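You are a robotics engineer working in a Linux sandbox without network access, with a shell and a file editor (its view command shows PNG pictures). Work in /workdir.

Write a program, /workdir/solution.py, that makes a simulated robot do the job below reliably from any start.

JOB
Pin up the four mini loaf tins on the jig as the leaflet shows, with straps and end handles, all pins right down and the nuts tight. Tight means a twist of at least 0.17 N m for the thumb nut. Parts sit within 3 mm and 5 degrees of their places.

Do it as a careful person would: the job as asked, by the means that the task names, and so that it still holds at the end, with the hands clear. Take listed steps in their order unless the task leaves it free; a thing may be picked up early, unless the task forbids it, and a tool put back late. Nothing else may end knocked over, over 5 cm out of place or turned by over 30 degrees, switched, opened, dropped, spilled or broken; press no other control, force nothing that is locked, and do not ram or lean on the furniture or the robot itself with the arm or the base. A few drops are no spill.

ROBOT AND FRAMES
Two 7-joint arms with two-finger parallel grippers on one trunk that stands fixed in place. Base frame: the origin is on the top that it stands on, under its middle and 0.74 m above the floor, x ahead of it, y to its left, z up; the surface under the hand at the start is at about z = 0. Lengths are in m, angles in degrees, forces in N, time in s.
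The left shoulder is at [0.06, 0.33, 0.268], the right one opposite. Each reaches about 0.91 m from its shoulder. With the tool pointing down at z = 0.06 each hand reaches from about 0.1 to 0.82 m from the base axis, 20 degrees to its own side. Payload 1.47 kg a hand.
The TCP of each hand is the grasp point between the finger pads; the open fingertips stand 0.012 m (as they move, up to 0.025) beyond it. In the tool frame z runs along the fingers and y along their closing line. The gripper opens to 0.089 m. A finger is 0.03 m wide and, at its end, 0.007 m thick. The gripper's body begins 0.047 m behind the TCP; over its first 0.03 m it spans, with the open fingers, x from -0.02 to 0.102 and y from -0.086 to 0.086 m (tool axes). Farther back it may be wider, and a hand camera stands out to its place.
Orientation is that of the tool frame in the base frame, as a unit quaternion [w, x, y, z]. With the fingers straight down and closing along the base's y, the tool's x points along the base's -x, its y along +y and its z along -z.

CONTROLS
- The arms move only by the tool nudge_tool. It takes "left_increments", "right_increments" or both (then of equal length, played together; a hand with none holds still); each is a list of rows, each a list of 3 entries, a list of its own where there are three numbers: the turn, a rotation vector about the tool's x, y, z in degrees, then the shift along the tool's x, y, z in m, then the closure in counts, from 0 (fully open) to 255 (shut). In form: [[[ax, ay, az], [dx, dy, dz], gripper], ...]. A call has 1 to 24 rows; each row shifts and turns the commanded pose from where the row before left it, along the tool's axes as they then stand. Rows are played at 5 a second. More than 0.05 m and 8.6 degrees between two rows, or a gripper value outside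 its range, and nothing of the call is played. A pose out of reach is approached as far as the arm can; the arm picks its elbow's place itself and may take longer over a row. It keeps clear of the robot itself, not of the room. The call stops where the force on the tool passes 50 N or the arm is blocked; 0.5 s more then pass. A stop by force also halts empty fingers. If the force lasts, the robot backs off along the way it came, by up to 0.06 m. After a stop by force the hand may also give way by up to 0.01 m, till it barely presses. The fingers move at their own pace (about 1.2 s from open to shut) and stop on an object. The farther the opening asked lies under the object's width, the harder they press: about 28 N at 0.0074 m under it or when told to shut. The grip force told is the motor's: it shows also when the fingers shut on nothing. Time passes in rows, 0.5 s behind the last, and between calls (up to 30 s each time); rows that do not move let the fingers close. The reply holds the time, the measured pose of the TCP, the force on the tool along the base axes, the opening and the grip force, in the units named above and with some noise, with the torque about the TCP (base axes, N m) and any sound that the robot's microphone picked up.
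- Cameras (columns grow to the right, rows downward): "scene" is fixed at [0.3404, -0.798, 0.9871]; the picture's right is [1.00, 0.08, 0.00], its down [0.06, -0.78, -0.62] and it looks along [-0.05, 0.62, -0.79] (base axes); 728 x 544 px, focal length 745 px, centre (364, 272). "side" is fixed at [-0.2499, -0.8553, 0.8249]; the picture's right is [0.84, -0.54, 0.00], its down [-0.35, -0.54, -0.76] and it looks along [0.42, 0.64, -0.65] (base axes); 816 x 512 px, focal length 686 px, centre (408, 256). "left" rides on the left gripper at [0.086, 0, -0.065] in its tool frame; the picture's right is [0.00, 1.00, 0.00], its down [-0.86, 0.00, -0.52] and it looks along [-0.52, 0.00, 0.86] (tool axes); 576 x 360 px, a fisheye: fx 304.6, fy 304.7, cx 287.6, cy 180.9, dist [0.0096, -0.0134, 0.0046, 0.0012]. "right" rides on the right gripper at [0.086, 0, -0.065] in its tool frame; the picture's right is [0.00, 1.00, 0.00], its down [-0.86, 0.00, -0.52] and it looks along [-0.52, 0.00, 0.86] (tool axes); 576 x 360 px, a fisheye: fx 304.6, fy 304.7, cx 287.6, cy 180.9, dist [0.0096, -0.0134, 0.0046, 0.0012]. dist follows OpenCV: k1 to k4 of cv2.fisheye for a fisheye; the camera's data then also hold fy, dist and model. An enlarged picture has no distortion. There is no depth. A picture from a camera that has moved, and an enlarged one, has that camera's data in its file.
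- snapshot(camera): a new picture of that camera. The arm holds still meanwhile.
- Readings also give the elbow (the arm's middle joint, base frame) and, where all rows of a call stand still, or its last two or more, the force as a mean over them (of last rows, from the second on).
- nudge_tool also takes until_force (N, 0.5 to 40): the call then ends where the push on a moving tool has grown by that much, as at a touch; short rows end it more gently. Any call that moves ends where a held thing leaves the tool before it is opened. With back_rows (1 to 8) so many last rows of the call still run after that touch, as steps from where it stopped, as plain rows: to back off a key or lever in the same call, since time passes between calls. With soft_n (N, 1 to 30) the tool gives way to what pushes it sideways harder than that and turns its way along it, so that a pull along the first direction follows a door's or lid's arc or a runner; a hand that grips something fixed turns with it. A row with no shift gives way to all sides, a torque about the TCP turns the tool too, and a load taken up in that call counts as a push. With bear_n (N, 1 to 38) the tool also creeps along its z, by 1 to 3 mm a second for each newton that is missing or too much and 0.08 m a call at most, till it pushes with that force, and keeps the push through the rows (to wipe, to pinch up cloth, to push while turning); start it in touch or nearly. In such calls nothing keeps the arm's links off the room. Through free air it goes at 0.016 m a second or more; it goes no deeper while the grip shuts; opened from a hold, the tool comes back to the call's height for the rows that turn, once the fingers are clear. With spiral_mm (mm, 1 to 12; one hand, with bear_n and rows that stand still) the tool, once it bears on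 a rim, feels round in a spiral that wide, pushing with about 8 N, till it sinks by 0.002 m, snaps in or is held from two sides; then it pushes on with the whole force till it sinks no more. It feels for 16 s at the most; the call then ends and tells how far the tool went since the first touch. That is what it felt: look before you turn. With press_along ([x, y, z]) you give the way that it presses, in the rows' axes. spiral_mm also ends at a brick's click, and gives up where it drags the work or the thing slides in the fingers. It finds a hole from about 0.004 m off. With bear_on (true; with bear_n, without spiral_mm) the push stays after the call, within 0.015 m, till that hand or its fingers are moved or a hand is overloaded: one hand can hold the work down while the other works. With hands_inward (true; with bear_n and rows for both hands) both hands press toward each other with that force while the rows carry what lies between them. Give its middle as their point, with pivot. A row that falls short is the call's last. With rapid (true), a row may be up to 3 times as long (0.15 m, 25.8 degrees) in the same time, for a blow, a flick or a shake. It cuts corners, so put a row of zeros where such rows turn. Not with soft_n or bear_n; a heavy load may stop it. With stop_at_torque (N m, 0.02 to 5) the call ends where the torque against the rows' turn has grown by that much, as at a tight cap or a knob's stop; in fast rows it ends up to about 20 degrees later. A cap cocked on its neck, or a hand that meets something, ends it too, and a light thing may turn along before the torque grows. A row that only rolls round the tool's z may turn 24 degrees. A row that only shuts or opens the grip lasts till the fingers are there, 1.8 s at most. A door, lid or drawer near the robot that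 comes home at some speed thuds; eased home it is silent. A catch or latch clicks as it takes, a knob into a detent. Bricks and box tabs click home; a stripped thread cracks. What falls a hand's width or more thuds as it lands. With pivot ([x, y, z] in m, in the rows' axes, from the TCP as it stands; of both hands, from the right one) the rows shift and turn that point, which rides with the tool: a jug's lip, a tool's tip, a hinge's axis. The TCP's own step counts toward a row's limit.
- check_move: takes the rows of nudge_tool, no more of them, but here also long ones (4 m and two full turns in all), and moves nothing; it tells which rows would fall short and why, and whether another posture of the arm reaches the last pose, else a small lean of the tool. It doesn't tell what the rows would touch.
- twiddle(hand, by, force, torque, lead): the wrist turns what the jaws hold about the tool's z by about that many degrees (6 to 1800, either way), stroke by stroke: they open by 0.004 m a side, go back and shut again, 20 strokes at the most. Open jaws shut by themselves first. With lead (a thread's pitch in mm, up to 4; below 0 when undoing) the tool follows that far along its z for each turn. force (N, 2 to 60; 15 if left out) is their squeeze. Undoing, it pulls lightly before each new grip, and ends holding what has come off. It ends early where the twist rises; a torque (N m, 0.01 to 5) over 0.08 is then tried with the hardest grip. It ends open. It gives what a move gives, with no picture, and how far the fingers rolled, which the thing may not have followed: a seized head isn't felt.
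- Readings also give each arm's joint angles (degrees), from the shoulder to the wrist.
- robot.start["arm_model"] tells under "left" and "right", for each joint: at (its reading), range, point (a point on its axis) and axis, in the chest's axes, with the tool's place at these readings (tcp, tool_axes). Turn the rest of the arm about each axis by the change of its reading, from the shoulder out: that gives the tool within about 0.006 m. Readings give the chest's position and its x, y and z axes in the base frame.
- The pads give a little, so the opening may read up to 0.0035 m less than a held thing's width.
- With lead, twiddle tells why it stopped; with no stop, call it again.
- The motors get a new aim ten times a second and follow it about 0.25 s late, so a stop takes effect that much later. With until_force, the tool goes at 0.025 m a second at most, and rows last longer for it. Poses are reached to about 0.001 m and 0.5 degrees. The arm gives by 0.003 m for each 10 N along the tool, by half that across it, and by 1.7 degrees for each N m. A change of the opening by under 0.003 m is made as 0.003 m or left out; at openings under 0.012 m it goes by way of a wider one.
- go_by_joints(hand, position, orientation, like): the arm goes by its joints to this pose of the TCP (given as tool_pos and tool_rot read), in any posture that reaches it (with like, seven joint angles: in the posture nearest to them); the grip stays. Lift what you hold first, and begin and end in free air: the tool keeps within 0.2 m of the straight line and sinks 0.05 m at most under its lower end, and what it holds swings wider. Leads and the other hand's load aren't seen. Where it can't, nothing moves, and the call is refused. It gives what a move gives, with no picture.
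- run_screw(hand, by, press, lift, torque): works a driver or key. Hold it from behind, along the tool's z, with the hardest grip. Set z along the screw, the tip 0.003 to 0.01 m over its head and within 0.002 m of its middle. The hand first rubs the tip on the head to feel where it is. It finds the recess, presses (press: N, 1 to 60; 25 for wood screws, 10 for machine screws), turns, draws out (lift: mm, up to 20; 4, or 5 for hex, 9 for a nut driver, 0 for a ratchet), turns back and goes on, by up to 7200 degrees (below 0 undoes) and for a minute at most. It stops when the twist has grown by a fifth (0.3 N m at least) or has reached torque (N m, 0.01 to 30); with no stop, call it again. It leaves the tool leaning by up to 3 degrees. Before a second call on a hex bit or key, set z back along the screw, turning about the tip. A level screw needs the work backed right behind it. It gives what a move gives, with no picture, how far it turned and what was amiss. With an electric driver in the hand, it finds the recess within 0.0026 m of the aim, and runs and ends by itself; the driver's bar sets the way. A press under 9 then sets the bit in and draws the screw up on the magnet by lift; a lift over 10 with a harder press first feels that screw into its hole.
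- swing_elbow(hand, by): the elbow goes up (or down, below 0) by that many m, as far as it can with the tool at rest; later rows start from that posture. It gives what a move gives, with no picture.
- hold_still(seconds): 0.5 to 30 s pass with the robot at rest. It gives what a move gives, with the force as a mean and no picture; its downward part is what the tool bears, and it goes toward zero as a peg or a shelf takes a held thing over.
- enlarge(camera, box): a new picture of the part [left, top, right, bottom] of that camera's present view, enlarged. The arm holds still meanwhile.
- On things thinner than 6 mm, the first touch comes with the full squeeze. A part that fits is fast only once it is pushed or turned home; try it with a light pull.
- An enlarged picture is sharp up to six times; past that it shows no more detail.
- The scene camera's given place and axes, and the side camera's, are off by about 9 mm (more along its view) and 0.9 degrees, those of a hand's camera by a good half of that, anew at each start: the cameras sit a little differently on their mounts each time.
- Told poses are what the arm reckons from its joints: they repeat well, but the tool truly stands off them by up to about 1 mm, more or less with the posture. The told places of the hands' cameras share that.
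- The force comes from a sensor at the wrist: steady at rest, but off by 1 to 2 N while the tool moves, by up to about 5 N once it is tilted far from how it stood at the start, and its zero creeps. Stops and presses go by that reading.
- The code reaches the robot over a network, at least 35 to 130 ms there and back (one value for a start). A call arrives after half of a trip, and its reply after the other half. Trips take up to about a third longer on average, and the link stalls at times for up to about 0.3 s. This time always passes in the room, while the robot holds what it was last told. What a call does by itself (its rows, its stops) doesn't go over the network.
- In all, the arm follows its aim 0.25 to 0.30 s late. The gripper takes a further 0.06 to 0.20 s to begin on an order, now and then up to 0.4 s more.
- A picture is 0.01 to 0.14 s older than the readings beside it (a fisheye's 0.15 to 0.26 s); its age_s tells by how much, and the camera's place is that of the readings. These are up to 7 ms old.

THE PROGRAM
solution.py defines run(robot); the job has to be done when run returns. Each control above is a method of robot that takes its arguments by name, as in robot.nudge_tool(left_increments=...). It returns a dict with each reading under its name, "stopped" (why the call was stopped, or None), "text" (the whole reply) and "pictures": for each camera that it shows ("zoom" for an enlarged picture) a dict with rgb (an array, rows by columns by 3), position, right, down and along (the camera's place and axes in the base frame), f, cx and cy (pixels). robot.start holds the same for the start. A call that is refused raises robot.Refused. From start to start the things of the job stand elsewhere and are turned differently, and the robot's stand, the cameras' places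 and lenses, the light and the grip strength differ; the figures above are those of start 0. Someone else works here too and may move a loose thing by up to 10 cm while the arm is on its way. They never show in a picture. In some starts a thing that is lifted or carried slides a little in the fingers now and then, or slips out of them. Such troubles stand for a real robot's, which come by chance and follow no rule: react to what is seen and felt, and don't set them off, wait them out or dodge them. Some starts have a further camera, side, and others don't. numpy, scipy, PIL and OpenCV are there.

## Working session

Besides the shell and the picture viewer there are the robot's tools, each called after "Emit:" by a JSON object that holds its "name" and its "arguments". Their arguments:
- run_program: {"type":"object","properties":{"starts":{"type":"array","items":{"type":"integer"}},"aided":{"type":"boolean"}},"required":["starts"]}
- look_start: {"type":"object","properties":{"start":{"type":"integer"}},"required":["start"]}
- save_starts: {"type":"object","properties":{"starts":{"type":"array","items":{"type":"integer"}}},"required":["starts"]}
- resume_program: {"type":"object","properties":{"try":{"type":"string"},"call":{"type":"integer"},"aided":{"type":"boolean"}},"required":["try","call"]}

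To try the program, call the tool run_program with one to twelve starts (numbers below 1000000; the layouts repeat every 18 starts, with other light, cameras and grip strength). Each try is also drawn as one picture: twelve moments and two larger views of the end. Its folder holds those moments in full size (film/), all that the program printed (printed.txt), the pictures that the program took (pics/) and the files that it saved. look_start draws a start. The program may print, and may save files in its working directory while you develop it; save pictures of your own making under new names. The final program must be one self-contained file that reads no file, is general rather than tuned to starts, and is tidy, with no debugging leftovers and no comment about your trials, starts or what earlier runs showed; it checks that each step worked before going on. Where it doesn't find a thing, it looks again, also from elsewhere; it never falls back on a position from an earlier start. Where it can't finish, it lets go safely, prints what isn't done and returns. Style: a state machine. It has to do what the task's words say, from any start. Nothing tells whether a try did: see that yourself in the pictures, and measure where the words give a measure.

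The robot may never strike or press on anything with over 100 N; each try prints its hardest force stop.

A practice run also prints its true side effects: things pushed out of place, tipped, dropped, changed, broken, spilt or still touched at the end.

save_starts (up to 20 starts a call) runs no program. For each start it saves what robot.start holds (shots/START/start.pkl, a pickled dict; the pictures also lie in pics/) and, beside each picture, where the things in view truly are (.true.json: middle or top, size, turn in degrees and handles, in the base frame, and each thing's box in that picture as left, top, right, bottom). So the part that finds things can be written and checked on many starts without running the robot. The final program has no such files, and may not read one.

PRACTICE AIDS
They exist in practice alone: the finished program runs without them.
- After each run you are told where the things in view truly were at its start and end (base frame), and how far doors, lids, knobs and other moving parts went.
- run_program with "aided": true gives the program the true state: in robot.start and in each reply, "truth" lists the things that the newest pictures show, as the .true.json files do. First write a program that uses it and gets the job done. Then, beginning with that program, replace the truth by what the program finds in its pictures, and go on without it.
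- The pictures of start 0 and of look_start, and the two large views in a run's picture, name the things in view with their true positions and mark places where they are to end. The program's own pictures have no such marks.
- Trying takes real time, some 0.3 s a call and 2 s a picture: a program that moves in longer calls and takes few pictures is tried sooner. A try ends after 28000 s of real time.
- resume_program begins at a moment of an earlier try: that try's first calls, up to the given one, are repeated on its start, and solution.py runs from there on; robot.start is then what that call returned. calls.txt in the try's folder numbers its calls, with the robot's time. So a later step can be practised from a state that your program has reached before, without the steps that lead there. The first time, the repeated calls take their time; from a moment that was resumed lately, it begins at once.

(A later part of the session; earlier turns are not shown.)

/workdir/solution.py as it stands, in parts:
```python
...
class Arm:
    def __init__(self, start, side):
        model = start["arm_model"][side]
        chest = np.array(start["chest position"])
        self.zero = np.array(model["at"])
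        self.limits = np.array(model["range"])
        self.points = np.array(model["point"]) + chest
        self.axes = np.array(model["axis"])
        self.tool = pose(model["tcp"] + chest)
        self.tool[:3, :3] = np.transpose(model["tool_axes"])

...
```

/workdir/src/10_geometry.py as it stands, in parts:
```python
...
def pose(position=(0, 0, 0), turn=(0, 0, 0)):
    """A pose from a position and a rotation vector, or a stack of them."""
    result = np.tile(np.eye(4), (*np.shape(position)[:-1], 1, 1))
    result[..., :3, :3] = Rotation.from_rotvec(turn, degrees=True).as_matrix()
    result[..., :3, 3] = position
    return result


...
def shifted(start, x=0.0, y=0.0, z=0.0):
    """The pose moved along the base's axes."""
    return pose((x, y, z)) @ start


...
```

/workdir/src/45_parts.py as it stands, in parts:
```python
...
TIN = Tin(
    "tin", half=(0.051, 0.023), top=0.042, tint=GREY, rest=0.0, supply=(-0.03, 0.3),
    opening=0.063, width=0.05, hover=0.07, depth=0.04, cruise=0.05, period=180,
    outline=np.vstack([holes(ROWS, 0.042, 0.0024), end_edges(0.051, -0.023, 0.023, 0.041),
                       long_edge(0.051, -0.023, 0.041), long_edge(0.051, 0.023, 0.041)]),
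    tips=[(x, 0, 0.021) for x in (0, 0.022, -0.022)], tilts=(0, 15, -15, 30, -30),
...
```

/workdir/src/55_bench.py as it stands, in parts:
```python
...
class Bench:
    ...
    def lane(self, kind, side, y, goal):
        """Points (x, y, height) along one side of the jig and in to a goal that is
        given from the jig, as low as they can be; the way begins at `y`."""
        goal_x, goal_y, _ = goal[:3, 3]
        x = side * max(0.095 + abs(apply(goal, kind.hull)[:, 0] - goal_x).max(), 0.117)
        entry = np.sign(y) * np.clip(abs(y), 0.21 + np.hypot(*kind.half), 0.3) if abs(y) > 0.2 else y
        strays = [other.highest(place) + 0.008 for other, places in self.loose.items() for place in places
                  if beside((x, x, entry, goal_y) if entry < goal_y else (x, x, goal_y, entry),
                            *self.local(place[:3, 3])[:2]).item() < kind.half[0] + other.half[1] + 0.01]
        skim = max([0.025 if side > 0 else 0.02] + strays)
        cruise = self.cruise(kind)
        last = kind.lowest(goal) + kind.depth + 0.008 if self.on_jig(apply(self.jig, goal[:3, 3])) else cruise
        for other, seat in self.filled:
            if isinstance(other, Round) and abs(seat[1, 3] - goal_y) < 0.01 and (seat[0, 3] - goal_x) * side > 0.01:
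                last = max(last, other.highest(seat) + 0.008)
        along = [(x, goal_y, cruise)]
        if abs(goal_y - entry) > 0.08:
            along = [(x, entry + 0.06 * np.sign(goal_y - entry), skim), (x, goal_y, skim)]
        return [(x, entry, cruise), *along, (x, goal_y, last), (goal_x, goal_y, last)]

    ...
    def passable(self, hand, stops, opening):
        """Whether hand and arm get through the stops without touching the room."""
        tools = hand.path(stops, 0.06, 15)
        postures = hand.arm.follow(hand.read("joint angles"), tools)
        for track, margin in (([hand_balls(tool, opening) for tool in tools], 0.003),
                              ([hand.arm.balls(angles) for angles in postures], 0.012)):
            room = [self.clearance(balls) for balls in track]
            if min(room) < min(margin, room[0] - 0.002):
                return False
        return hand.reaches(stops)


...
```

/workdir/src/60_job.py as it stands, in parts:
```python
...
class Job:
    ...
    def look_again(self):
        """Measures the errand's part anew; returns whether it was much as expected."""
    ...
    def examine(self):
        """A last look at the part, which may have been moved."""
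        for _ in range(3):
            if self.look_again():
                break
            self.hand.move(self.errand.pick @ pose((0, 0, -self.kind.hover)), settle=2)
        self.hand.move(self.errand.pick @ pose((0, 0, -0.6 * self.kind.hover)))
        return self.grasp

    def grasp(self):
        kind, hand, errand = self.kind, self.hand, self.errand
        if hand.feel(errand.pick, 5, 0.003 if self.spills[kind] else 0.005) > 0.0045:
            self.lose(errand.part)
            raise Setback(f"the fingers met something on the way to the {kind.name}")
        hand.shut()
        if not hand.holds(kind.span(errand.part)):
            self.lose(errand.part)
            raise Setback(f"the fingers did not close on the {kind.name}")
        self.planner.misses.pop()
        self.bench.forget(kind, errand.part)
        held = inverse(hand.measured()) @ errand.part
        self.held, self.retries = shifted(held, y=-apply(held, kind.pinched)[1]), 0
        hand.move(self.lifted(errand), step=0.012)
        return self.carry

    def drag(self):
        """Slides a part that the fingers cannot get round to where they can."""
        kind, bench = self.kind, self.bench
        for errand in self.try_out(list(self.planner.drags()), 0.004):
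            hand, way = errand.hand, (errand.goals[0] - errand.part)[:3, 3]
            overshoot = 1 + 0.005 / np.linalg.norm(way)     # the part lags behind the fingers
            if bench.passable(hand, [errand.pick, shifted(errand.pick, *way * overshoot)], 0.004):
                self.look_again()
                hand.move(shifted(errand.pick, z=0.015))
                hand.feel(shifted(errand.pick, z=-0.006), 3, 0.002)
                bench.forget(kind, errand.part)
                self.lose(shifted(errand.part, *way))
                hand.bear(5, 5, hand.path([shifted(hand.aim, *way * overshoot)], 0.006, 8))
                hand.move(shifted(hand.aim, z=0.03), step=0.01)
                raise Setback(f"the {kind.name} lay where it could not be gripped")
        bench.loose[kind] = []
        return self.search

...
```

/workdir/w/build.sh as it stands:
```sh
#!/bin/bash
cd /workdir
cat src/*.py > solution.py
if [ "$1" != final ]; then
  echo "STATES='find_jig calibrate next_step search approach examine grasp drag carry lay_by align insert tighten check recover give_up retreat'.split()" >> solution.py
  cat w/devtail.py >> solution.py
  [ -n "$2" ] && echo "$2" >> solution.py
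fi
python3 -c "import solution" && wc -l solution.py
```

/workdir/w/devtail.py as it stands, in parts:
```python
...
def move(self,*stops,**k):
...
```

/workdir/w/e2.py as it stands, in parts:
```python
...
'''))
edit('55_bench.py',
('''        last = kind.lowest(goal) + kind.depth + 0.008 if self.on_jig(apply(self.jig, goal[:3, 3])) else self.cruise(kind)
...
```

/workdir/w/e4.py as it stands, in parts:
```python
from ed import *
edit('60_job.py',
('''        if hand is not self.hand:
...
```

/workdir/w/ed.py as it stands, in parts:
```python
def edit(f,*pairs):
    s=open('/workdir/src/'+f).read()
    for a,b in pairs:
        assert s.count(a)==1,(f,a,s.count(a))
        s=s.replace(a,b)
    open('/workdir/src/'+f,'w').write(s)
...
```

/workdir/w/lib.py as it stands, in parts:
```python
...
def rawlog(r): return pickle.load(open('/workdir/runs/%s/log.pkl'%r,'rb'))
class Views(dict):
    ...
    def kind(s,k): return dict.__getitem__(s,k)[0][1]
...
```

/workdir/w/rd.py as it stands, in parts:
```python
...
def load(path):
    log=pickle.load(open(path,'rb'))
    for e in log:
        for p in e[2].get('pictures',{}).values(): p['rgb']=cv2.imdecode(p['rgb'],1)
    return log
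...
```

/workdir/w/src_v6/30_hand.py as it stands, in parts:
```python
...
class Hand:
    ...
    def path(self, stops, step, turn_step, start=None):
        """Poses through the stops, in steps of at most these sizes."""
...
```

```bash
cd /workdir; ls runs | tail -30; grep -n -B12 -A4 "force on the tool passed\|passed 50\|50 N" runs/026_*/out.txt | cut -c1-260 | head -90
```

```text
023_start108
023_start111
023_start113
023_start125
024_start108
024_start113
024_start126
024_start127
024_start128
024_start130
024_start133
024_start137
025_start145
025_start149
025_start150
025_start152
025_start153
025_start154
025_start156
025_start157
025_start158
025_start159
025_start160
025_start161
026_start108
026_start145
026_start149
026_start150
026_start153
026_start161
runs/026_start150/out.txt-60- 215.1 #145 carry w 0.0500 f 23.5
runs/026_start150/out.txt-61-         no way (room) carry l [0.3  0.29 0.11] f0 l-15
runs/026_start150/out.txt-62-      route [(-0.133, 0.246, 0.095), (0.0, 0.039, 0.095), (0.0, 0.039, 0.066)]
runs/026_start150/out.txt-63-      #148 in_grip 0.63 d [-1.5  0.8 -2.1] [ 1.8  0.5 -0.4] 
runs/026_start150/out.txt-64-      #151 nudge_tool {'until_force': 4} [0.2981, 0.2907, 0.0677] F [-0.7, 0.0, 0.8] w 0.05 row 19 (left): touch 
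runs/026_start150/out.txt-65- 227.2 #152 check [0.2981, 0.2907, 0.0676]
runs/026_start150/out.txt-66-      #154 look 0.90 d [ 0.1  0.1 -0. ]  
runs/026_start150/out.txt-67- 229.0 #154 next_step ======== 3 tin [0.    0.117]
runs/026_start150/out.txt-68- 229.0 #154 approach 
runs/026_start150/out.txt-69-      #154 to_seat 24 errands [('l', 2.0), ('l', 2.5), ('l', 2.8)]
runs/026_start150/out.txt-70-      #158 look 0.93 d [  3.  -10.6  -5. ] (-0.021 0.475 z0 l0 y16) 
runs/026_start150/out.txt-71-      #160 look 0.95 d [ 0.7 -0.3  0. ] (-0.021 0.475 z0 l0 y16) 
runs/026_start150/out.txt:72:      #161 nudge_tool {} [0.2788, 0.7245, 0.0947] F [-0.5, -1.1, 0.0] w 0.0626 row 1 (left): the force on the tool passed its limit at 50 N (the readings are from after  
runs/026_start150/out.txt:73: 238.2 #161 recover !!!!!!!! the left arm did not get there (stopped in row 1 (left hand): the force on the tool passed its limit at 50 N (the readings are from after the stop); the commanded pose is now the measured one)
runs/026_start150/out.txt-74- 239.5 #163 search 
runs/026_start150/out.txt-75- 239.5 #163 search 
runs/026_start150/out.txt-76-      #175 spot (-0.022 0.474 z-2 l4 y16)
runs/026_start150/out.txt-77- 243.8 #175 approach 
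--
runs/026_start150/out.txt-84- 274.1 #188 search 
runs/026_start150/out.txt-85- 274.1 #188 search 
runs/026_start150/out.txt-86- 274.1 #188 search 
runs/026_start150/out.txt-87-      #194 spot (-0.029 0.477 z-2 l4 y8)
runs/026_start150/out.txt-88- 281.6 #194 approach 
runs/026_start150/out.txt-89-      #194 to_seat 12 errands [('l', 3.7), ('l', 4.0), ('l', 4.3)]
runs/026_start150/out.txt-90-         no way (room) way_in l [0.27 0.73 0.05] f188 l-17
runs/026_start150/out.txt-91-         no way (room) way_in l [0.25 0.72 0.05] f188 l-4
runs/026_start150/out.txt-92-         no way (room) way_in l [0.25 0.72 0.05] f8 l4
runs/026_start150/out.txt-93-         no way (room) <genexpr> l [0.32 0.37 0.07] f0 l-15
runs/026_start150/out.txt-94-      #200 look 0.86 d [-4.1 -2.7  2.5] (-0.031 0.477 z3 l1 y8) 
runs/026_start150/out.txt-95-      #202 look 0.89 d [ 2.2  0.6 -1.5] (-0.030 0.478 z2 l0 y8) 
runs/026_start150/out.txt:96:      #203 nudge_tool {} [0.2333, 0.7238, 0.1116] F [0.1, -1.5, -0.6] w 0.0634 row 1 (left): the force on the tool passed its limit at 50 N (the readings are from after  
runs/026_start150/out.txt:97: 296.5 #203 recover !!!!!!!! the left arm did not get there (stopped in row 1 (left hand): the force on the tool passed its limit at 50 N (the readings are from after the stop); the commanded pose is now the measured one)
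runs/026_start150/out.txt-98- 297.8 #205 search 
runs/026_start150/out.txt-99-         no way (room) travel l [0.14 0.67 0.27] f-15 l15
runs/026_start150/out.txt-100-      #210 spot (-0.027 0.479 z-0 l0 y8)
runs/026_start150/out.txt-101- 301.7 #210 approach 
```

```bash
cd /workdir; cat w/rows.py; w/rows.py 026_start150 154 163 1 | cut -c1-400; sed -n 76,84p runs/026_start150/out.txt | cut -c1-220; ls runs/026_start150 runs/026_start150/* | head -60
```

```text
import sys; from lib import *
L=rawlog(sys.argv[1])
for i in range(int(sys.argv[2]),int(sys.argv[3])+1):
    n,k,d,_=L[i]
    side='left' if 'left_increments' in k or k.get('hand')=='left' or k.get('camera')=='left' else 'right'
    inc=k.get(side+'_increments')
    print(i,n,side,len(inc) if inc else '',{a:v for a,v in k.items() if 'incr' not in a},d.get(side+'_tool_pos'),d.get(side+'_tool_rot'),'F',d.get(side+'_wrist_force'),d.get(side+'_joint angles'))
    if len(sys.argv)>4 or n=='check_move': print('     ',d['text'][:400].replace('\n',' | '))
      #175 spot (-0.022 0.474 z-2 l4 y16)
 243.8 #175 approach 
      #175 to_seat 12 errands [('l', 3.5), ('l', 3.7), ('l', 3.9)]
         no way (room) <genexpr> l [0.3  0.37 0.07] f0 l-15
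      #180 look 0.89 d [-1.  -3.1  3.2] (-0.024 0.474 z3 l2 y16) 
 263.4 #181 grasp left part (-0.024 0.474 z3 l2 y16) facing 196 lean -14 cost 3.52 -> seat 0 -15 
      #184 nudge_tool {} [0.2763, 0.7255, 0.0991] F [0.1, 0.0, -0.6] w 0.0166 row 4 (left): the held thing left the tool 
 270.2 #184 recover !!!!!!!! the left arm did not get there (stopped in row 4 (left hand): the held thing left the tool; the commanded pose is now the measured one)
 274.1 #188 search 
runs/026_start150/cal.pkl
runs/026_start150/calls.txt
runs/026_start150/film.png
runs/026_start150/log.pkl
runs/026_start150/notes.pkl
runs/026_start150/out.txt
runs/026_start150/printed.txt
runs/026_start150/solution.py

runs/026_start150:
cal.pkl
calls.txt
film
film.png
log.pkl
notes.pkl
out.txt
pics
printed.txt
solution.py

runs/026_start150/film:
00_0s.png
01_22s.png
02_50s.png
03_68s.png
04_93s.png
05_111s.png
06_143s.png
07_173s.png
08_215s.png
09_252s.png
10_317s.png
11_374s.png

runs/026_start150/pics:
000_left.json
000_left.png
000_right.json
000_right.png
000_scene.json
000_scene.png
000_side.json
000_side.png
008_left.json
008_left.png
012_zoom.json
012_zoom.png
015_zoom.json
015_zoom.png
019_zoom.json
019_zoom.png
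022_zoom.json
022_zoom.png
026_zoom.json
026_zoom.png
029_zoom.json
029_zoom.png
034_left.json
034_left.pngbash: w/rows.py: Permission denied
```

```bash
cd /workdir/w; python3 rows.py 026_start150 154 163 1 | cut -c1-520; python3 rows.py 026_start150 198 204 1 | cut -c1-520; cat lib.py | head -60
```

```text
154 enlarge left  {'camera': 'left', 'box': [177, 0, 404, 227]} None None F None None
      2.11 times; it has an f, cx and cy of its own
155 check_move left 7 {} None None F None None
      every row is in reach
156 nudge_tool left 16 {} [0.2779, 0.7123, 0.1181] [-0.104, 0.985, 0.137, 0.002] F [-0.5, 0.0, -0.1] [-35.1, -1.2, -23.1, 141.0, -15.3, 31.6, -29.9]
      t: 233.3 | left_tool_pos: [0.2779, 0.7123, 0.1181] | left_tool_rot: [-0.104, 0.985, 0.137, 0.002] | left_wrist_force: [-0.5, 0.0, -0.1] | left_mean force: [-0.29, 0.3, -0.37] | left_moment: [0.0, -0.07, -0.03] | left_width: 0.0626 | left_grip_force: 0.0 | left_joint angles: [-35.1, -1.2, -23.1, 141.0, -15.3, 31.6, -29.9] | left_elbow: [0.0829, 0.371, 0.562] | right_tool_pos: [0.3091, -0.5695, 0.419] | right_tool_rot: [
157 check_move left 12 {} None None F None None
      every row is in reach
158 enlarge left  {'camera': 'left', 'box': [170, 36, 415, 280]} None None F None None
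      2.04 times; it has an f, cx and cy of its own
159 nudge_tool left 4 {} [0.2778, 0.7241, 0.1156] [-0.003, 0.991, 0.137, 0.0] F [0.1, -5.8, 1.1] [-37.1, 5.8, -24.1, 130.8, 3.1, 43.7, -47.5]
      t: 236.1 | left_tool_pos: [0.2778, 0.7241, 0.1156] | left_tool_rot: [-0.003, 0.991, 0.137, 0.0] | left_wrist_force: [0.1, -5.8, 1.1] | left_mean force: [-0.17, -5.62, 1.21] | left_moment: [0.43, 0.02, 0.08] | left_width: 0.0619 | left_grip_force: 0.1 | left_joint angles: [-37.1, 5.8, -24.1, 130.8, 3.1, 43.7, -47.5] | left_elbow: [0.1089, 0.3938, 0.555] | right_tool_pos: [0.3091, -0.5695, 0.4189] | right_tool_rot: [-0.0
160 enlarge left  {'camera': 'left', 'box': [169, 35, 411, 278]} None None F None None
      2.07 times; it has an f, cx and cy of its own
161 nudge_tool left 1 {} [0.2788, 0.7245, 0.0947] [-0.01, 0.99, 0.137, -0.001] F [-0.5, -1.1, 0.0] [-36.9, 8.4, -23.9, 132.1, 4.1, 39.5, -47.9]
      t: 238.2 | left_tool_pos: [0.2788, 0.7245, 0.0947] | left_tool_rot: [-0.01, 0.99, 0.137, -0.001] | left_wrist_force: [-0.5, -1.1, 0.0] | left_moment: [0.07, -0.04, 0.04] | left_width: 0.0626 | left_grip_force: 0.1 | left_joint angles: [-36.9, 8.4, -23.9, 132.1, 4.1, 39.5, -47.9] | left_elbow: [0.1191, 0.4009, 0.5511] | right_tool_pos: [0.3091, -0.5695, 0.4189] | right_tool_rot: [-0.001, 0.924, -0.383, 0.001] | right_wr
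162 check_move left 1 {} None None F None None
      every row is in reach
163 nudge_tool left 3 {} [0.2789, 0.7238, 0.1348] [-0.008, 0.991, 0.137, -0.001] F [-0.2, 0.4, -0.4] [-36.4, 3.5, -24.5, 129.9, 1.1, 46.3, -45.9]
      t: 239.5 | left_tool_pos: [0.2789, 0.7238, 0.1348] | left_tool_rot: [-0.008, 0.991, 0.137, -0.001] | left_wrist_force: [-0.2, 0.4, -0.4] | left_moment: [-0.06, -0.03, -0.02] | left_width: 0.0626 | left_grip_force: 0.1 | left_joint angles: [-36.4, 3.5, -24.5, 129.9, 1.1, 46.3, -45.9] | left_elbow: [0.0999, 0.3859, 0.5581] | right_tool_pos: [0.3091, -0.5695, 0.419] | right_tool_rot: [-0.001, 0.924, -0.383, 0.001] | right
198 nudge_tool left 1 {} [0.2301, 0.7178, 0.1152] [0.143, -0.062, 0.987, 0.045] F [-0.2, 0.0, -0.2] [-55.2, -4.2, -14.6, 145.9, 25.0, 29.0, 96.5]
      t: 291.4 | left_tool_pos: [0.2301, 0.7178, 0.1152] | left_tool_rot: [0.143, -0.062, 0.987, 0.045] | left_wrist_force: [-0.2, 0.0, -0.2] | left_mean force: [-0.17, 0.06, -0.26] | left_moment: [0.0, -0.05, -0.02] | left_width: 0.0634 | left_grip_force: 0.1 | left_joint angles: [-55.2, -4.2, -14.6, 145.9, 25.0, 29.0, 96.5] | left_elbow: [0.066, 0.3609, 0.564] | right_tool_pos: [0.3091, -0.5695, 0.419] | right_tool_rot: [-
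199 check_move left 9 {} None None F None None
      every row is in reach
200 enlarge left  {'camera': 'left', 'box': [186, 56, 398, 267]} None None F None None
      2.46 times; it has an f, cx and cy of its own
201 nudge_tool left 3 {} [0.231, 0.7232, 0.119] [0.125, -0.068, 0.99, 0.004] F [-0.4, -0.3, -0.7] [-56.0, -1.4, -15.0, 140.2, 21.4, 37.1, 100.2]
      t: 294.3 | left_tool_pos: [0.231, 0.7232, 0.119] | left_tool_rot: [0.125, -0.068, 0.99, 0.004] | left_wrist_force: [-0.4, -0.3, -0.7] | left_mean force: [-0.38, -0.34, -0.62] | left_moment: [0.04, -0.08, 0.0] | left_width: 0.0634 | left_grip_force: 0.1 | left_joint angles: [-56.0, -1.4, -15.0, 140.2, 21.4, 37.1, 100.2] | left_elbow: [0.073, 0.3739, 0.5619] | right_tool_pos: [0.3091, -0.5695, 0.4189] | right_tool_rot: [
202 enlarge left  {'camera': 'left', 'box': [189, 54, 403, 268]} None None F None None
      2.42 times; it has an f, cx and cy of its own
203 nudge_tool left 1 {} [0.2333, 0.7238, 0.1116] [0.126, -0.07, 0.99, 0.005] F [0.1, -1.5, -0.6] [-55.7, -0.3, -14.8, 140.4, 22.8, 35.7, 99.4]
      t: 296.5 | left_tool_pos: [0.2333, 0.7238, 0.1116] | left_tool_rot: [0.126, -0.07, 0.99, 0.005] | left_wrist_force: [0.1, -1.5, -0.6] | left_moment: [0.07, -0.04, -0.02] | left_width: 0.0634 | left_grip_force: 0.0 | left_joint angles: [-55.7, -0.3, -14.8, 140.4, 22.8, 35.7, 99.4] | left_elbow: [0.0769, 0.3779, 0.561] | right_tool_pos: [0.3091, -0.5695, 0.4189] | right_tool_rot: [-0.001, 0.924, -0.383, 0.001] | right_wr
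204 check_move left 1 {} None None F None None
      every row is in reach
import glob,pickle,sys
for f in sorted(glob.glob('/workdir/src/*.py')): exec(compile(open(f).read(),f,'exec'),globals())
sys.path.insert(0,'/workdir/w')
from rd import load,save
np.set_printoptions(precision=4,suppress=True,linewidth=200)
def toolview(pic,reading,side,mount):
    axes=np.eye(4); axes[:3,:3]=np.stack([pic['right'],pic['down'],pic['along']],-1)
    return View(pic,pose(reading[side+'_tool_pos'],turn_of(axes@inverse(CAMERA_MOUNT))),mount,reading[side+"_width"])
def frames(log):
    reading=log[0][2]
    for i,(n,k,d,_) in enumerate(log):
        if 'left_tool_pos' in d: reading=d
        if n in('snapshot','enlarge') and k['camera'] in('left','right'):
            yield i,n,k['camera'],list(d['pictures'].values())[0],reading,d.get('truth')
def draw(view,items,scale=1):
    im=cv2.resize(view.lens['rgb'],None,fx=scale,fy=scale,interpolation=cv2.INTER_CUBIC)
    for outline,place,text,col in items:
        px=(view.pixels(apply(place,outline[:,:3]))+0.5)*scale-0.5
        for p in px:
            if np.all(np.abs(p)<5000): cv2.circle(im,tuple(int(round(v*16)) for v in p),14,col,-1,cv2.LINE_AA,4)
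        c=px.mean(0)
        if text and np.all(np.abs(c)<5000): cv2.putText(im,text,tuple(int(v) for v in c),0,0.45,col,1,cv2.LINE_AA)
    return im
def sheet(name,ims,cols):
    h=max(i.shape[0] for i in ims); w=max(i.shape[1] for i in ims)
    W=np.zeros((h*(-(-len(ims)//cols)),w*cols,3),np.uint8)
    for k,i in enumerate(ims): W[k//cols*h:k//cols*h+i.shape[0],k%cols*w:k%cols*w+i.shape[1]]=i
    save(name,W)
def rawlog(r): return pickle.load(open('/workdir/runs/%s/log.pkl'%r,'rb'))
class Views(dict):
    def __getitem__(s,k):
        f,cal=dict.__getitem__(s,k); pic=dict(f[3]); pic['rgb']=cv2.imdecode(pic['rgb'],1)
        return (toolview(pic,f[4],f[2],cal[f[2]][0]),cal[f[2]][1],f[5],f[4][f[2]+'_width'],f[1])
    def kind(s,k): return dict.__getitem__(s,k)[0][1]
def run_views(r):
    L=rawlog(r)
    try: cal=pickle.load(open('/workdir/runs/%s/cal.pkl'%r,'rb'))
    except Exception: cal={s:(CAMERA_MOUNT,None) for s in('left','right')}
    V=Views({f[0]:(f,cal) for f in frames(L)}); V.log=L
    return V
def ortho(view,jig,x0,x1,y0,y1,z,res=0.0005):
    y,x=np.meshgrid(np.arange(y1,y0,-res),np.arange(x1,x0,-res))
    px=view.pixels(apply(jig,np.stack([x,y,0*x+z],-1))).astype(np.float32)
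    im=cv2.remap(view.lens['rgb'],px,None,cv2.INTER_CUBIC); im=np.clip(255*(im/255.)**0.7,0,255).astype(np.uint8)
    for g in np.arange(np.ceil(x0/.02)*.02,x1,.02):
        r=int(round((x1-g)/res)); im[r:r+1,::4]=(0,255,255); cv2.putText(im,'%d'%round(g*1000),(0,r),0,.35,(255,255,0))
    for g in np.arange(np.ceil(y0/.02)*.02,y1,.02):
        c=int(round((y1-g)/res)); im[::4,c:c+1]=(0,255,255); cv2.putText(im,'%d'%round(g*1000),(c,10),0,.35,(255,255,0))
    cv2.putText(im,'z=%g eye %s'%(z,np.round(apply(inverse(jig),view.eye),2)),(30,im.shape[0]-5),0,.45,(255,255,255))
    return im
def desc(bench,kind,p): return '(%.3f %.3f z%.0f l%.0f y%.0f)'%(*apply(inverse(bench.jig),kind.centre(p))[:2],1000*kind.footing(p),np.degrees(np.arccos(np.clip(p[2,2],-1,1))),yaw_of(p) if abs(p[2,2])>.8 else bearing(-p[:3,2]))
def replay_closer(V,k):
    ks=[]; j=k+1
    while j in V and V.kind(j)=='enlarge': ks.append(j); j+=1
    views=[V[j][0] for j in ks]; wide=V[k][0]
    def closer(place,reach):
        def offc(v): 
            h,w=v.channels.shape[:2]; return np.abs((v.pixels(place[:3,3])-(w/2,h/2))/(w,h)).max()
        best=min(views,key=offc,default=None)
        return best if best is not None and offc(best)<0.3 else wide
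```

```bash
cd /workdir/w; cp -r ../src src_v7; cat > e1.py <<'EOF'
from ed import *
edit('55_bench.py',
("""        tools = hand.path(stops, 0.06, 15)
        postures""","""        tools = [hand.aim] + hand.path(stops, 0.06, 15)
        postures"""),
("""            if min(room) < min(margin, room[0] - 0.002):""","""            if min(room[1:]) < min(margin, max(room[:2]) - 0.002):"""))
edit('60_job.py',
("""        for _ in range(3):
            if self.look_again():
                break
            self.hand.move(self.errand.pick @ pose((0, 0, -self.kind.hover)), settle=2)
        self.hand.move(self.errand.pick @ pose((0, 0, -0.6 * self.kind.hover)))
        return self.grasp
""","""        kind, hand, errand = self.kind, self.hand, self.errand
        for _ in range(3):
            as_expected = self.look_again()
            hover = errand.pick @ pose((0, 0, -kind.hover))
            if not self.bench.passable(hand, [hover, errand.pick], kind.opening):
                return self.approach
            if as_expected:
                break
            hand.move(hover, settle=2)
        hand.move(errand.pick @ pose((0, 0, -0.6 * kind.hover)))
        return self.grasp
"""),
("""            if bench.passable(hand, [errand.pick, shifted(errand.pick, *way * overshoot)], 0.004):
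                self.look_again()
""","""            self.look_again()
            if bench.passable(hand, [errand.pick, shifted(errand.pick, *way * overshoot)], 0.004):
"""))
EOF
python3 e1.py; cat ed.py; W=200 ./brief.sh 025_start150 120 200 | head -60; sed -n 160,175p ../runs/025_start150/calls.txt
```

```text
def edit(f,*pairs):
    s=open('/workdir/src/'+f).read()
    for a,b in pairs:
        assert s.count(a)==1,(f,a,s.count(a))
        s=s.replace(a,b)
    open('/workdir/src/'+f,'w').write(s)
def between(f,a,b,new):
    s=open('/workdir/src/'+f).read(); i=s.index(a); j=s.index(b,i) if b else len(s)
    open('/workdir/src/'+f,'w').write(s[:i]+new+s[j:])
      #120 look 0.96 d [ 0.5 -0.  -0. ]  
 168.1 #120 next_step ======== 2 tin [0.    0.039]
      #120 to_seat 22 errands [('l', 2.2), ('l', 2.7), ('l', 2.8)]
      (1 no way)
      #124 look 0.95 d [2.  3.2 1.7] (-0.133 0.247 z2 l0 y1) 
 174.4 #125 grasp left part (-0.133 0.247 z2 l0 y1) facing 1 lean -15 cost 2.18 -> seat 0 -15 
 181.1 #128 carry w 0.0482 f 0.6
      (1 no way)
      route [(-0.133, 0.247, 0.095), (0.0, 0.039, 0.095), (0.0, 0.039, 0.066)]
      #130 nudge_tool {} [0.1629, 0.4973, 0.1033] F [-0.4, -0.4, -0.3] w 0.0086 row 1 (left): the held thing left the tool 
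 181.8 #130 recover !!!!!!!!  row 1 (left hand): the held thing left the tool
      #152 spot (-0.202 0.367 z-0 l0 y2)
      #152 to_seat 30 errands [('l', 2.0), ('l', 2.0), ('l', 2.4)]
      #156 look 0.92 d [3.1 0.2 3. ] (-0.199 0.368 z2 l1 y2) 
 215.6 #157 grasp left part (-0.199 0.368 z2 l1 y2) facing 2 lean 1 cost 1.97 -> seat 0 0 
 222.5 #160 carry w 0.0497 f 23.5
      route [(0.146, 0.3, 0.05), (0.146, 0.24, 0.025), (0.146, 0.039, 0.025), (0.146, 0.039, 0.066), (0.0, 0.039, 0.066), (0.0, 0.039, 0.066)]
      #164 in_grip 0.88 d [-1.  -0.3 -2.4] [ 0.6  1.3 -0.1] 
 238.7 #168 check [0.3008, 0.2906, 0.0667]
      #170 look 0.95 d [ 0.1  0.6 -0. ]  
 240.5 #170 next_step ======== 3 tin [0.    0.117]
      #186 spot 
      #199 spot 
160 222.5 s nudge_tool
161 222.7 s check_move
162 228.1 s nudge_tool
163 230.1 s nudge_tool
164 230.2 s enlarge
165 231.8 s nudge_tool
166 232.8 s nudge_tool
167 237.4 s nudge_tool
168 238.7 s nudge_tool
169 240.5 s nudge_tool
170 240.6 s enlarge
171 240.9 s check_move
172 243.9 s nudge_tool
173 245.1 s nudge_tool
174 245.4 s snapshot
175 246.6 s enlarge
```

```bash
cd /workdir/w; grep -l RESUME *.py *.sh; ls *.sh; cat mkres*.py resume*.py 2>/dev/null | head -30
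```

```text
devtail.py
brief.sh
build.sh
show.sh
```

```bash
cd /workdir/w; cat > mkres.py <<'EOF'
# usage: mkres.py run filled  -> prints the RESUME setting
import sys; from lib import *
run,filled=sys.argv[1],int(sys.argv[2])
L=rawlog(run); cal=pickle.load(open('/workdir/runs/%s/cal.pkl'%run,'rb'))
tl=lambda m:None if m is None else np.array(m).tolist()
print('RESUME='+repr({0:{'cal':{s:(tl(m),tl(j)) for s,(m,j) in cal.items()},'filled':filled,'arm_model':L[0][2]['arm_model']}}))
EOF
R=$(python3 mkres.py 025_start150 3); echo ${#R}; ./build.sh dev "BUDGET=9000; CALLS=2500; STEP_CALLS=600; STOP_AT=4; $R
_ns=Job.next_step
def _ns2(self):
    r=_ns(self)
    if self.kind is TIN and len(self.bench.filled)==3: self.spills[TIN].append((-0.133,0.247)); self.begin_search()
    return r
Job.next_step=_ns2"; tail -c 600 ../solution.py
```

```text
2256
2236 solution.py
021, 0.2965], [0.4618, 0.031, 0.1995]], 'axis': [[0.0, 0.0, 1.0], [-0.5722, 0.8201, 0.0], [0.1758, 0.1226, 0.9768], [-0.6798, 0.7328, 0.0303], [0.7203, 0.6748, -0.1608], [-0.6837, 0.7298, 0.0], [0.0002, 0.0003, -1.0]], 'slides': [False, False, False, False, False, False, False], 'tcp': [0.4618, 0.031, 0.0497], 'tool_axes': [[-1.0, 0.0005, -0.0002], [0.0005, 1.0, 0.0003], [0.0002, 0.0003, -1.0]]}}}}
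_ns=Job.next_step
def _ns2(self):
    r=_ns(self)
    if self.kind is TIN and len(self.bench.filled)==3: self.spills[TIN].append((-0.133,0.247)); self.begin_search()
    return r
Job.next_step=_ns2
```

Emit:
{"name": "resume_program", "arguments": {"try": "025_start150", "call": 170}}

```text
start 150: the program ran to its end; ended at 339 s after 85 calls; force stops 0; side effects: none; picture: runs/027_start150/film.png
truly, at the start (base frame, m): mini loaf tin middle [0.165, 0.496, 0.021], turned -89.0 degrees; mini loaf tin middle [0.099, 0.616, 0.021], turned 91.0 degrees; mini loaf tin middle [0.36, 0.532, 0.021], turned -65.0 degrees; mini loaf tin middle [0.29, 0.657, 0.021], turned 128.0 degrees; flat strap middle [0.414, 0.252, 0.015], turned -90.0 degrees; flat strap middle [0.466, 0.25, 0.015], turned -90.0 degrees; tack pin middle [0.195, -0.005, 0.025], turned -90.0 degrees; tack pin middle [0.195, -0.05, 0.025], turned -90.0 degrees; tack pin middle [0.238, -0.005, 0.025], turned -90.0 degrees; tack pin middle [0.238, -0.05, 0.025], turned -90.0 degrees; tack pin middle [0.281, -0.005, 0.025], turned -90.0 degrees; tack pin middle [0.281, -0.05, 0.025], turned -90.0 degrees; tack pin middle [0.324, -0.005, 0.025], turned -90.0 degrees; tack pin middle [0.324, -0.05, 0.025], turned -90.0 degrees; end handle middle [0.489, -0.017, 0.009], turned -98.0 degrees; end handle middle [0.45, -0.115, 0.009], turned -104.0 degrees
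truly, at the end (base frame, m): mini loaf tin middle [0.299, 0.368, 0.039], turned -90.0 degrees; mini loaf tin middle [0.299, 0.29, 0.039], turned 90.0 degrees; mini loaf tin middle [0.299, 0.134, 0.039], turned -90.0 degrees; mini loaf tin middle [0.3, 0.212, 0.039], turned 90.0 degrees; flat strap middle [0.414, 0.245, 0.015], turned -90.0 degrees; flat strap middle [0.466, 0.25, 0.015], turned -90.0 degrees; tack pin middle [0.195, -0.005, 0.025], turned -90.0 degrees; tack pin middle [0.195, -0.05, 0.025], turned -90.0 degrees; tack pin middle [0.238, -0.005, 0.025], turned -90.0 degrees; tack pin middle [0.238, -0.05, 0.025], turned -90.0 degrees; tack pin middle [0.281, -0.005, 0.025], turned -90.0 degrees; tack pin middle [0.281, -0.05, 0.025], turned -90.0 degrees; tack pin middle [0.324, -0.005, 0.025], turned -90.0 degrees; tack pin middle [0.324, -0.05, 0.025], turned -90.0 degrees; end handle middle [0.489, -0.017, 0.009], turned -98.0 degrees; end handle middle [0.45, -0.115, 0.009], turned -104.0 degrees
 273.1 #27 recover !!!!!!!! the tin had to be gripped afresh
 295.8 #48 recover !!!!!!!! the left arm did not get there (stopped in row 5 (left hand): the held thing left the tool; the commanded pose is now the measured one)
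END t 339.4
```

```bash
cd /workdir; cut -c1-220 runs/027_start150/out.txt
```

```text
   0.0 #0 find_jig 
   0.0 #0 next_step ======== 3 tin [0.    0.117]
   0.0 #0 search 
      #5 spot (-0.093 0.288 z0 l97 y-88)
 246.3 #5 approach 
      #5 to_seat 0 errands []
      #14 to_lay_by 18 errands [('l', 4.1), ('l', 4.5), ('l', 4.8)]
      #18 look 0.90 d [-0.2  0.7 -0.1] (-0.093 0.289 z-0 l97 y-88) 
 256.3 #20 grasp left part (-0.093 0.289 z-0 l97 y-88) facing 2 lean 16 cost 4.07 -> LAYBY [0.11 0.39 0.02] 30 56 
 263.2 #23 carry w 0.0421 f 23.6
      route [(0.11, 0.39, 0.05), (0.11, 0.39, 0.048)]
 266.9 #25 lay_by 
      #26 nudge_tool {'until_force': 3} [0.4181, 0.6274, 0.0525] F [-0.2, -0.8, 0.4] w 0.0421 row 22 (left): touch 
 273.1 #27 recover !!!!!!!! the tin had to be gripped afresh
 274.4 #29 search 
      #35 spot (0.111 0.385 z2 l5 y28)
 280.3 #35 approach 
      #35 to_seat 30 errands [('l', 1.4), ('l', 1.8), ('l', 2.2)]
      #40 look 0.86 d [-2.4 -3.1 -7.4] (0.112 0.384 z0 l0 y27) 
      #43 look 0.94 d [ 0.1  0.1 -0. ] (0.112 0.384 z0 l0 y27) 
 289.1 #45 grasp left part (0.112 0.384 z0 l0 y27) facing 27 lean -0 cost 1.37 -> seat 0 0 
      #48 nudge_tool {} [0.4098, 0.6348, 0.0857] F [-0.3, -0.2, -0.5] w 0.0284 row 5 (left): the held thing left the tool 
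 295.8 #48 recover !!!!!!!! the left arm did not get there (stopped in row 5 (left hand): the held thing left the tool; the commanded pose is now the measured one)
 299.6 #52 search 
      #58 spot (0.109 0.383 z0 l0 y29)
 304.0 #58 approach 
      #58 to_seat 30 errands [('l', 1.3), ('l', 1.8), ('l', 2.2)]
      #63 look 0.94 d [ 2.4 -0.6  0. ] (0.112 0.383 z0 l0 y29) 
 311.2 #65 grasp left part (0.112 0.383 z0 l0 y29) facing 29 lean -0 cost 1.35 -> seat 0 0 
 318.1 #68 carry w 0.0500 f 23.4
      route [(0.146, 0.3, 0.05), (0.146, 0.24, 0.025), (0.146, 0.117, 0.025), (0.146, 0.117, 0.066), (0.0, 0.117, 0.066), (0.0, 0.117, 0.066)]
      #71 in_grip 0.88 d [-0.6 -0.2 -1.5] [ 0.3 -0.  -0.1] 
 330.6 #75 check [0.3006, 0.3676, 0.0632]
      #77 look 0.97 d [ 0.3 -0.1  0. ]  
 332.4 #77 retreat 
END t 339.4
```

View /workdir/runs/027_start150/film.png

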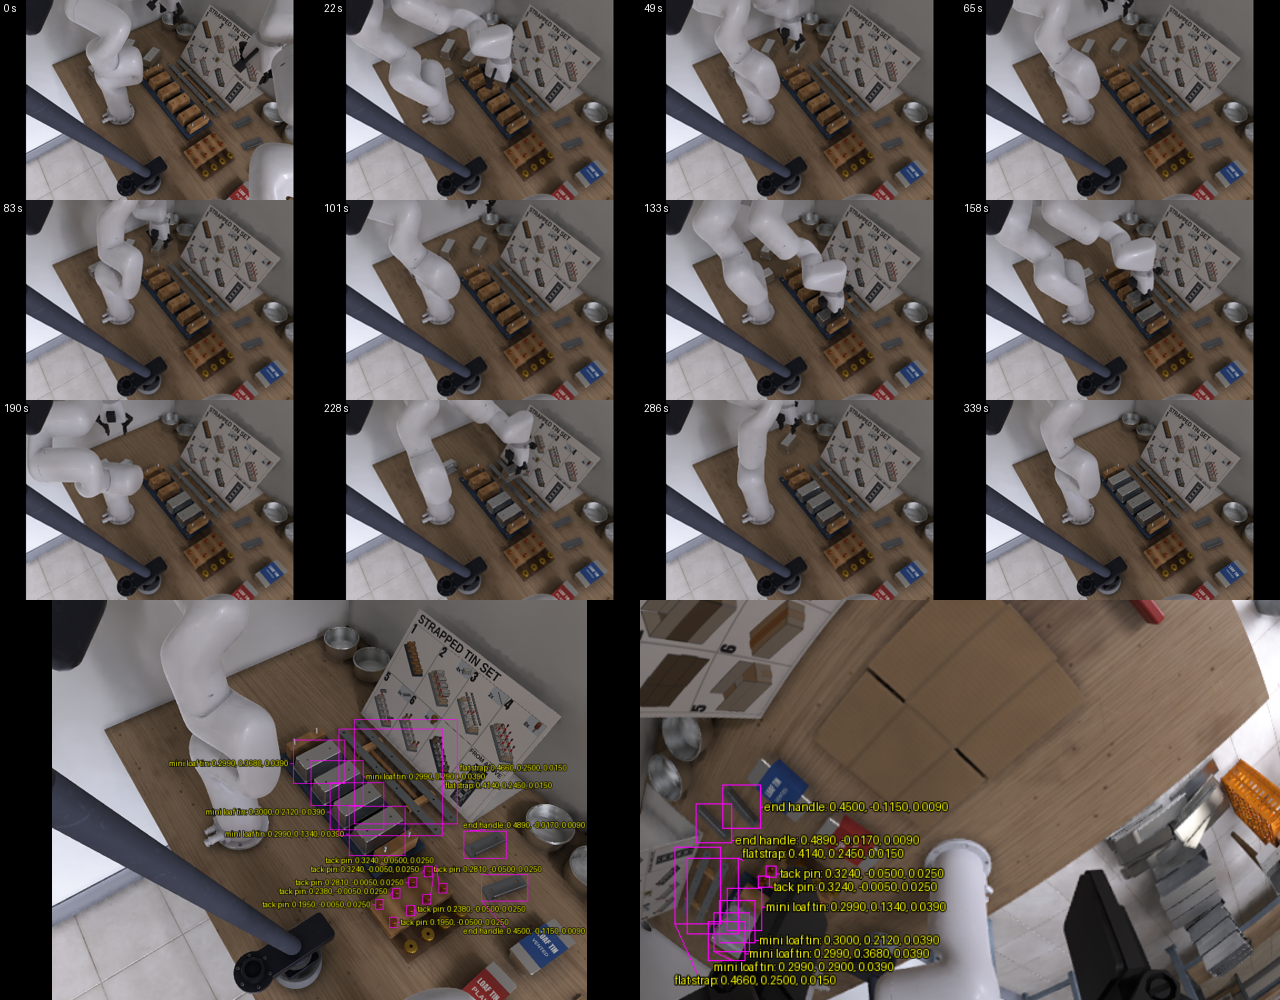

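```bash
cd /workdir; for r in runs/02[45]_*; do echo -n "$r: "; grep -A4 "======== 4 strap" $r/out.txt | grep spot | cut -c1-150; done; cd w; python3 - <<'EOF'
from lib import *
for run in ('025_start150','027_start150'):
    L=rawlog(run)
    for i,(n,k,d,_) in enumerate(L[:171]):
        if n=='nudge_tool' and 'left_increments' in k and len(k['left_increments'])>12: print(run,i,len(k['left_increments']),d['left_tool_pos'],d['left_wrist_force'],d['left_width'],[x for x in d if 'sound' in x or 'heard' in x], d.get('sound'))
EOF
```

```text
runs/024_start108:       #141 spot (0.167 0.001 z14 l0 y-270) (0.119 0.001 z14 l0 y-270)
runs/024_start113:       #123 spot (0.119 0.000 z14 l0 y90) (0.167 0.000 z14 l0 y90)
runs/024_start126:       #140 spot (0.166 0.000 z14 l0 y-270) (0.118 0.000 z14 l0 y90)
runs/024_start127:       #257 spot (0.166 0.001 z14 l0 y90) (0.119 0.002 z14 l0 y-270)
runs/024_start128:       #150 spot (0.167 -0.000 z14 l0 y-270) (0.119 -0.000 z14 l0 y90)
runs/024_start130:       #104 spot (0.167 0.001 z14 l0 y90) (0.119 0.001 z14 l0 y90)
runs/024_start133:       #105 spot (0.167 0.001 z14 l0 y-270) (0.119 0.001 z14 l0 y-270)
runs/024_start137:       #139 spot (0.116 0.003 z14 l0 y89) (0.166 0.000 z14 l0 y-270)
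runs/025_start145:       #208 spot (0.166 0.001 z14 l0 y-270) (0.119 0.001 z14 l0 y90)
runs/025_start149:       #122 spot (0.119 -0.000 z14 l0 y90) (0.167 -0.000 z14 l0 y90)
runs/025_start150: runs/025_start152:       #129 spot (0.119 -0.001 z14 l0 y-270) (0.167 -0.001 z14 l0 y-270)
runs/025_start153:       #104 spot (0.166 0.001 z14 l0 y90) (0.118 0.001 z14 l0 y-270)
runs/025_start154:       #154 spot (0.167 0.001 z14 l0 y-270) (0.119 0.001 z14 l0 y-270)
runs/025_start156:       #117 spot (0.167 0.000 z14 l0 y90) (0.119 0.000 z14 l0 y90)
runs/025_start157:       #102 spot (0.167 0.001 z14 l0 y-270) (0.119 0.001 z14 l0 y-270)
runs/025_start158:       #153 spot (0.119 -0.000 z14 l0 y90) (0.167 -0.000 z14 l0 y90)
runs/025_start159:       #125 spot (0.166 0.001 z14 l0 y-270) (0.119 0.001 z14 l0 y90)
runs/025_start160:       #112 spot (0.167 0.000 z14 l0 y-270) (0.119 0.000 z14 l0 y-270)
runs/025_start161:       #132 spot (0.167 0.001 z14 l0 y90) (0.119 0.001 z14 l0 y90)
025_start150 4 24 [0.4006, 0.4573, 0.3571] [-0.4, 0.2, 0.0] 0.0889 [] None
025_start150 8 24 [0.3117, 0.2465, 0.1401] [-0.2, -0.2, 0.1] 0.0889 [] None
025_start150 11 15 [0.2949, 0.3307, 0.1296] [-0.1, -0.6, 0.5] 0.0889 [] None
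025_start150 14 16 [0.3011, 0.1714, 0.1402] [-0.5, -0.5, 0.3] 0.0889 [] None
025_start150 17 15 [0.3002, 0.2505, 0.1303] [-0.3, -0.5, 0.3] 0.0889 [] None
025_start150 20 13 [0.2865, 0.2691, 0.1497] [-0.1, -0.6, 0.3] 0.0889 [] None
025_start150 23 14 [0.3009, 0.2011, 0.1898] [-0.2, -0.3, -0.1] 0.0889 [] None
025_start150 27 13 [0.3734, 0.6124, 0.2635] [-0.2, -0.2, -0.2] 0.0889 [] None
025_start150 62 15 [0.4381, 0.5716, 0.0476] [-0.4, -0.8, 0.1] 0.0626 [] None
025_start150 87 15 [0.4472, 0.5787, 0.0462] [-0.3, -0.2, 0.5] 0.0626 [] None
025_start150 91 24 [0.3884, 0.1357, 0.1124] [0.2, -0.2, 0.0] 0.0475 [] None
025_start150 98 19 [0.3004, 0.134, 0.0746] [0.0, -0.7, 0.7] 0.0475 [] None
025_start150 104 19 [0.2897, 0.6549, 0.1219] [-0.2, -0.2, 0.0] 0.0626 [] None
025_start150 108 14 [0.2922, 0.6576, 0.0479] [0.1, -0.2, 0.0] 0.0626 [] None
025_start150 112 24 [0.3882, 0.2122, 0.1123] [0.2, 0.1, -0.6] 0.0497 [] None
025_start150 117 19 [0.3017, 0.212, 0.0662] [-0.2, -0.1, 0.6] 0.0497 [] None
025_start150 122 14 [0.1791, 0.4927, 0.1138] [-0.6, 0.0, -0.1] 0.0637 [] None
025_start150 126 14 [0.1632, 0.4973, 0.0492] [-0.3, -0.3, 0.0] 0.0637 [] None
025_start150 130 14 [0.1629, 0.4973, 0.1033] [-0.4, -0.4, -0.3] 0.0086 [] None
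025_start150 158 14 [0.0988, 0.6169, 0.0487] [0.3, -0.2, -0.1] 0.0634 [] None
025_start150 162 24 [0.4467, 0.2917, 0.1122] [-0.5, 0.2, -1.0] 0.0497 [] None
025_start150 167 19 [0.3008, 0.2905, 0.0668] [0.0, 0.3, 0.2] 0.0497 [] None
027_start150 16 13 [0.1894, 0.5477, 0.1298] [-0.2, 0.0, -0.4] 0.0637 [] None
027_start150 21 14 [0.2078, 0.5416, 0.0623] [-0.2, 0.1, -0.3] 0.0637 [] None
027_start150 25 15 [0.4195, 0.6268, 0.1021] [-0.1, -0.4, -1.0] 0.0421 [] None
027_start150 26 23 [0.4181, 0.6274, 0.0525] [-0.2, -0.8, 0.4] 0.0421 [] None
027_start150 32 14 [0.4051, 0.638, 0.2716] [-0.1, 0.0, -0.5] 0.0626 [] None
027_start150 46 14 [0.4102, 0.6354, 0.0456] [-0.4, -0.3, -0.5] 0.0626 [] None
027_start150 66 14 [0.41, 0.6347, 0.0453] [-0.2, 0.0, -0.4] 0.0637 [] None
027_start150 70 21 [0.2994, 0.3678, 0.1115] [0.1, 0.2, -0.6] 0.05 [] None
027_start150 74 19 [0.3008, 0.3682, 0.0647] [0.1, 0.1, 0.3] 0.05 [] None
```

```bash
cd /workdir/w; cat > e1.py <<'EOF'
from ed import *
edit('55_bench.py',
("""        skim = max([0.025 if side > 0 else 0.02] + strays)""","""        skim = max([0.02 + 0.005 * (side > 0) + 0.006 * (kind is TIN)] + strays)"""))
EOF
python3 e1.py; ./build.sh dev "BUDGET=9000; CALLS=2500; STEP_CALLS=600"
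```

```text
2230 solution.py
```

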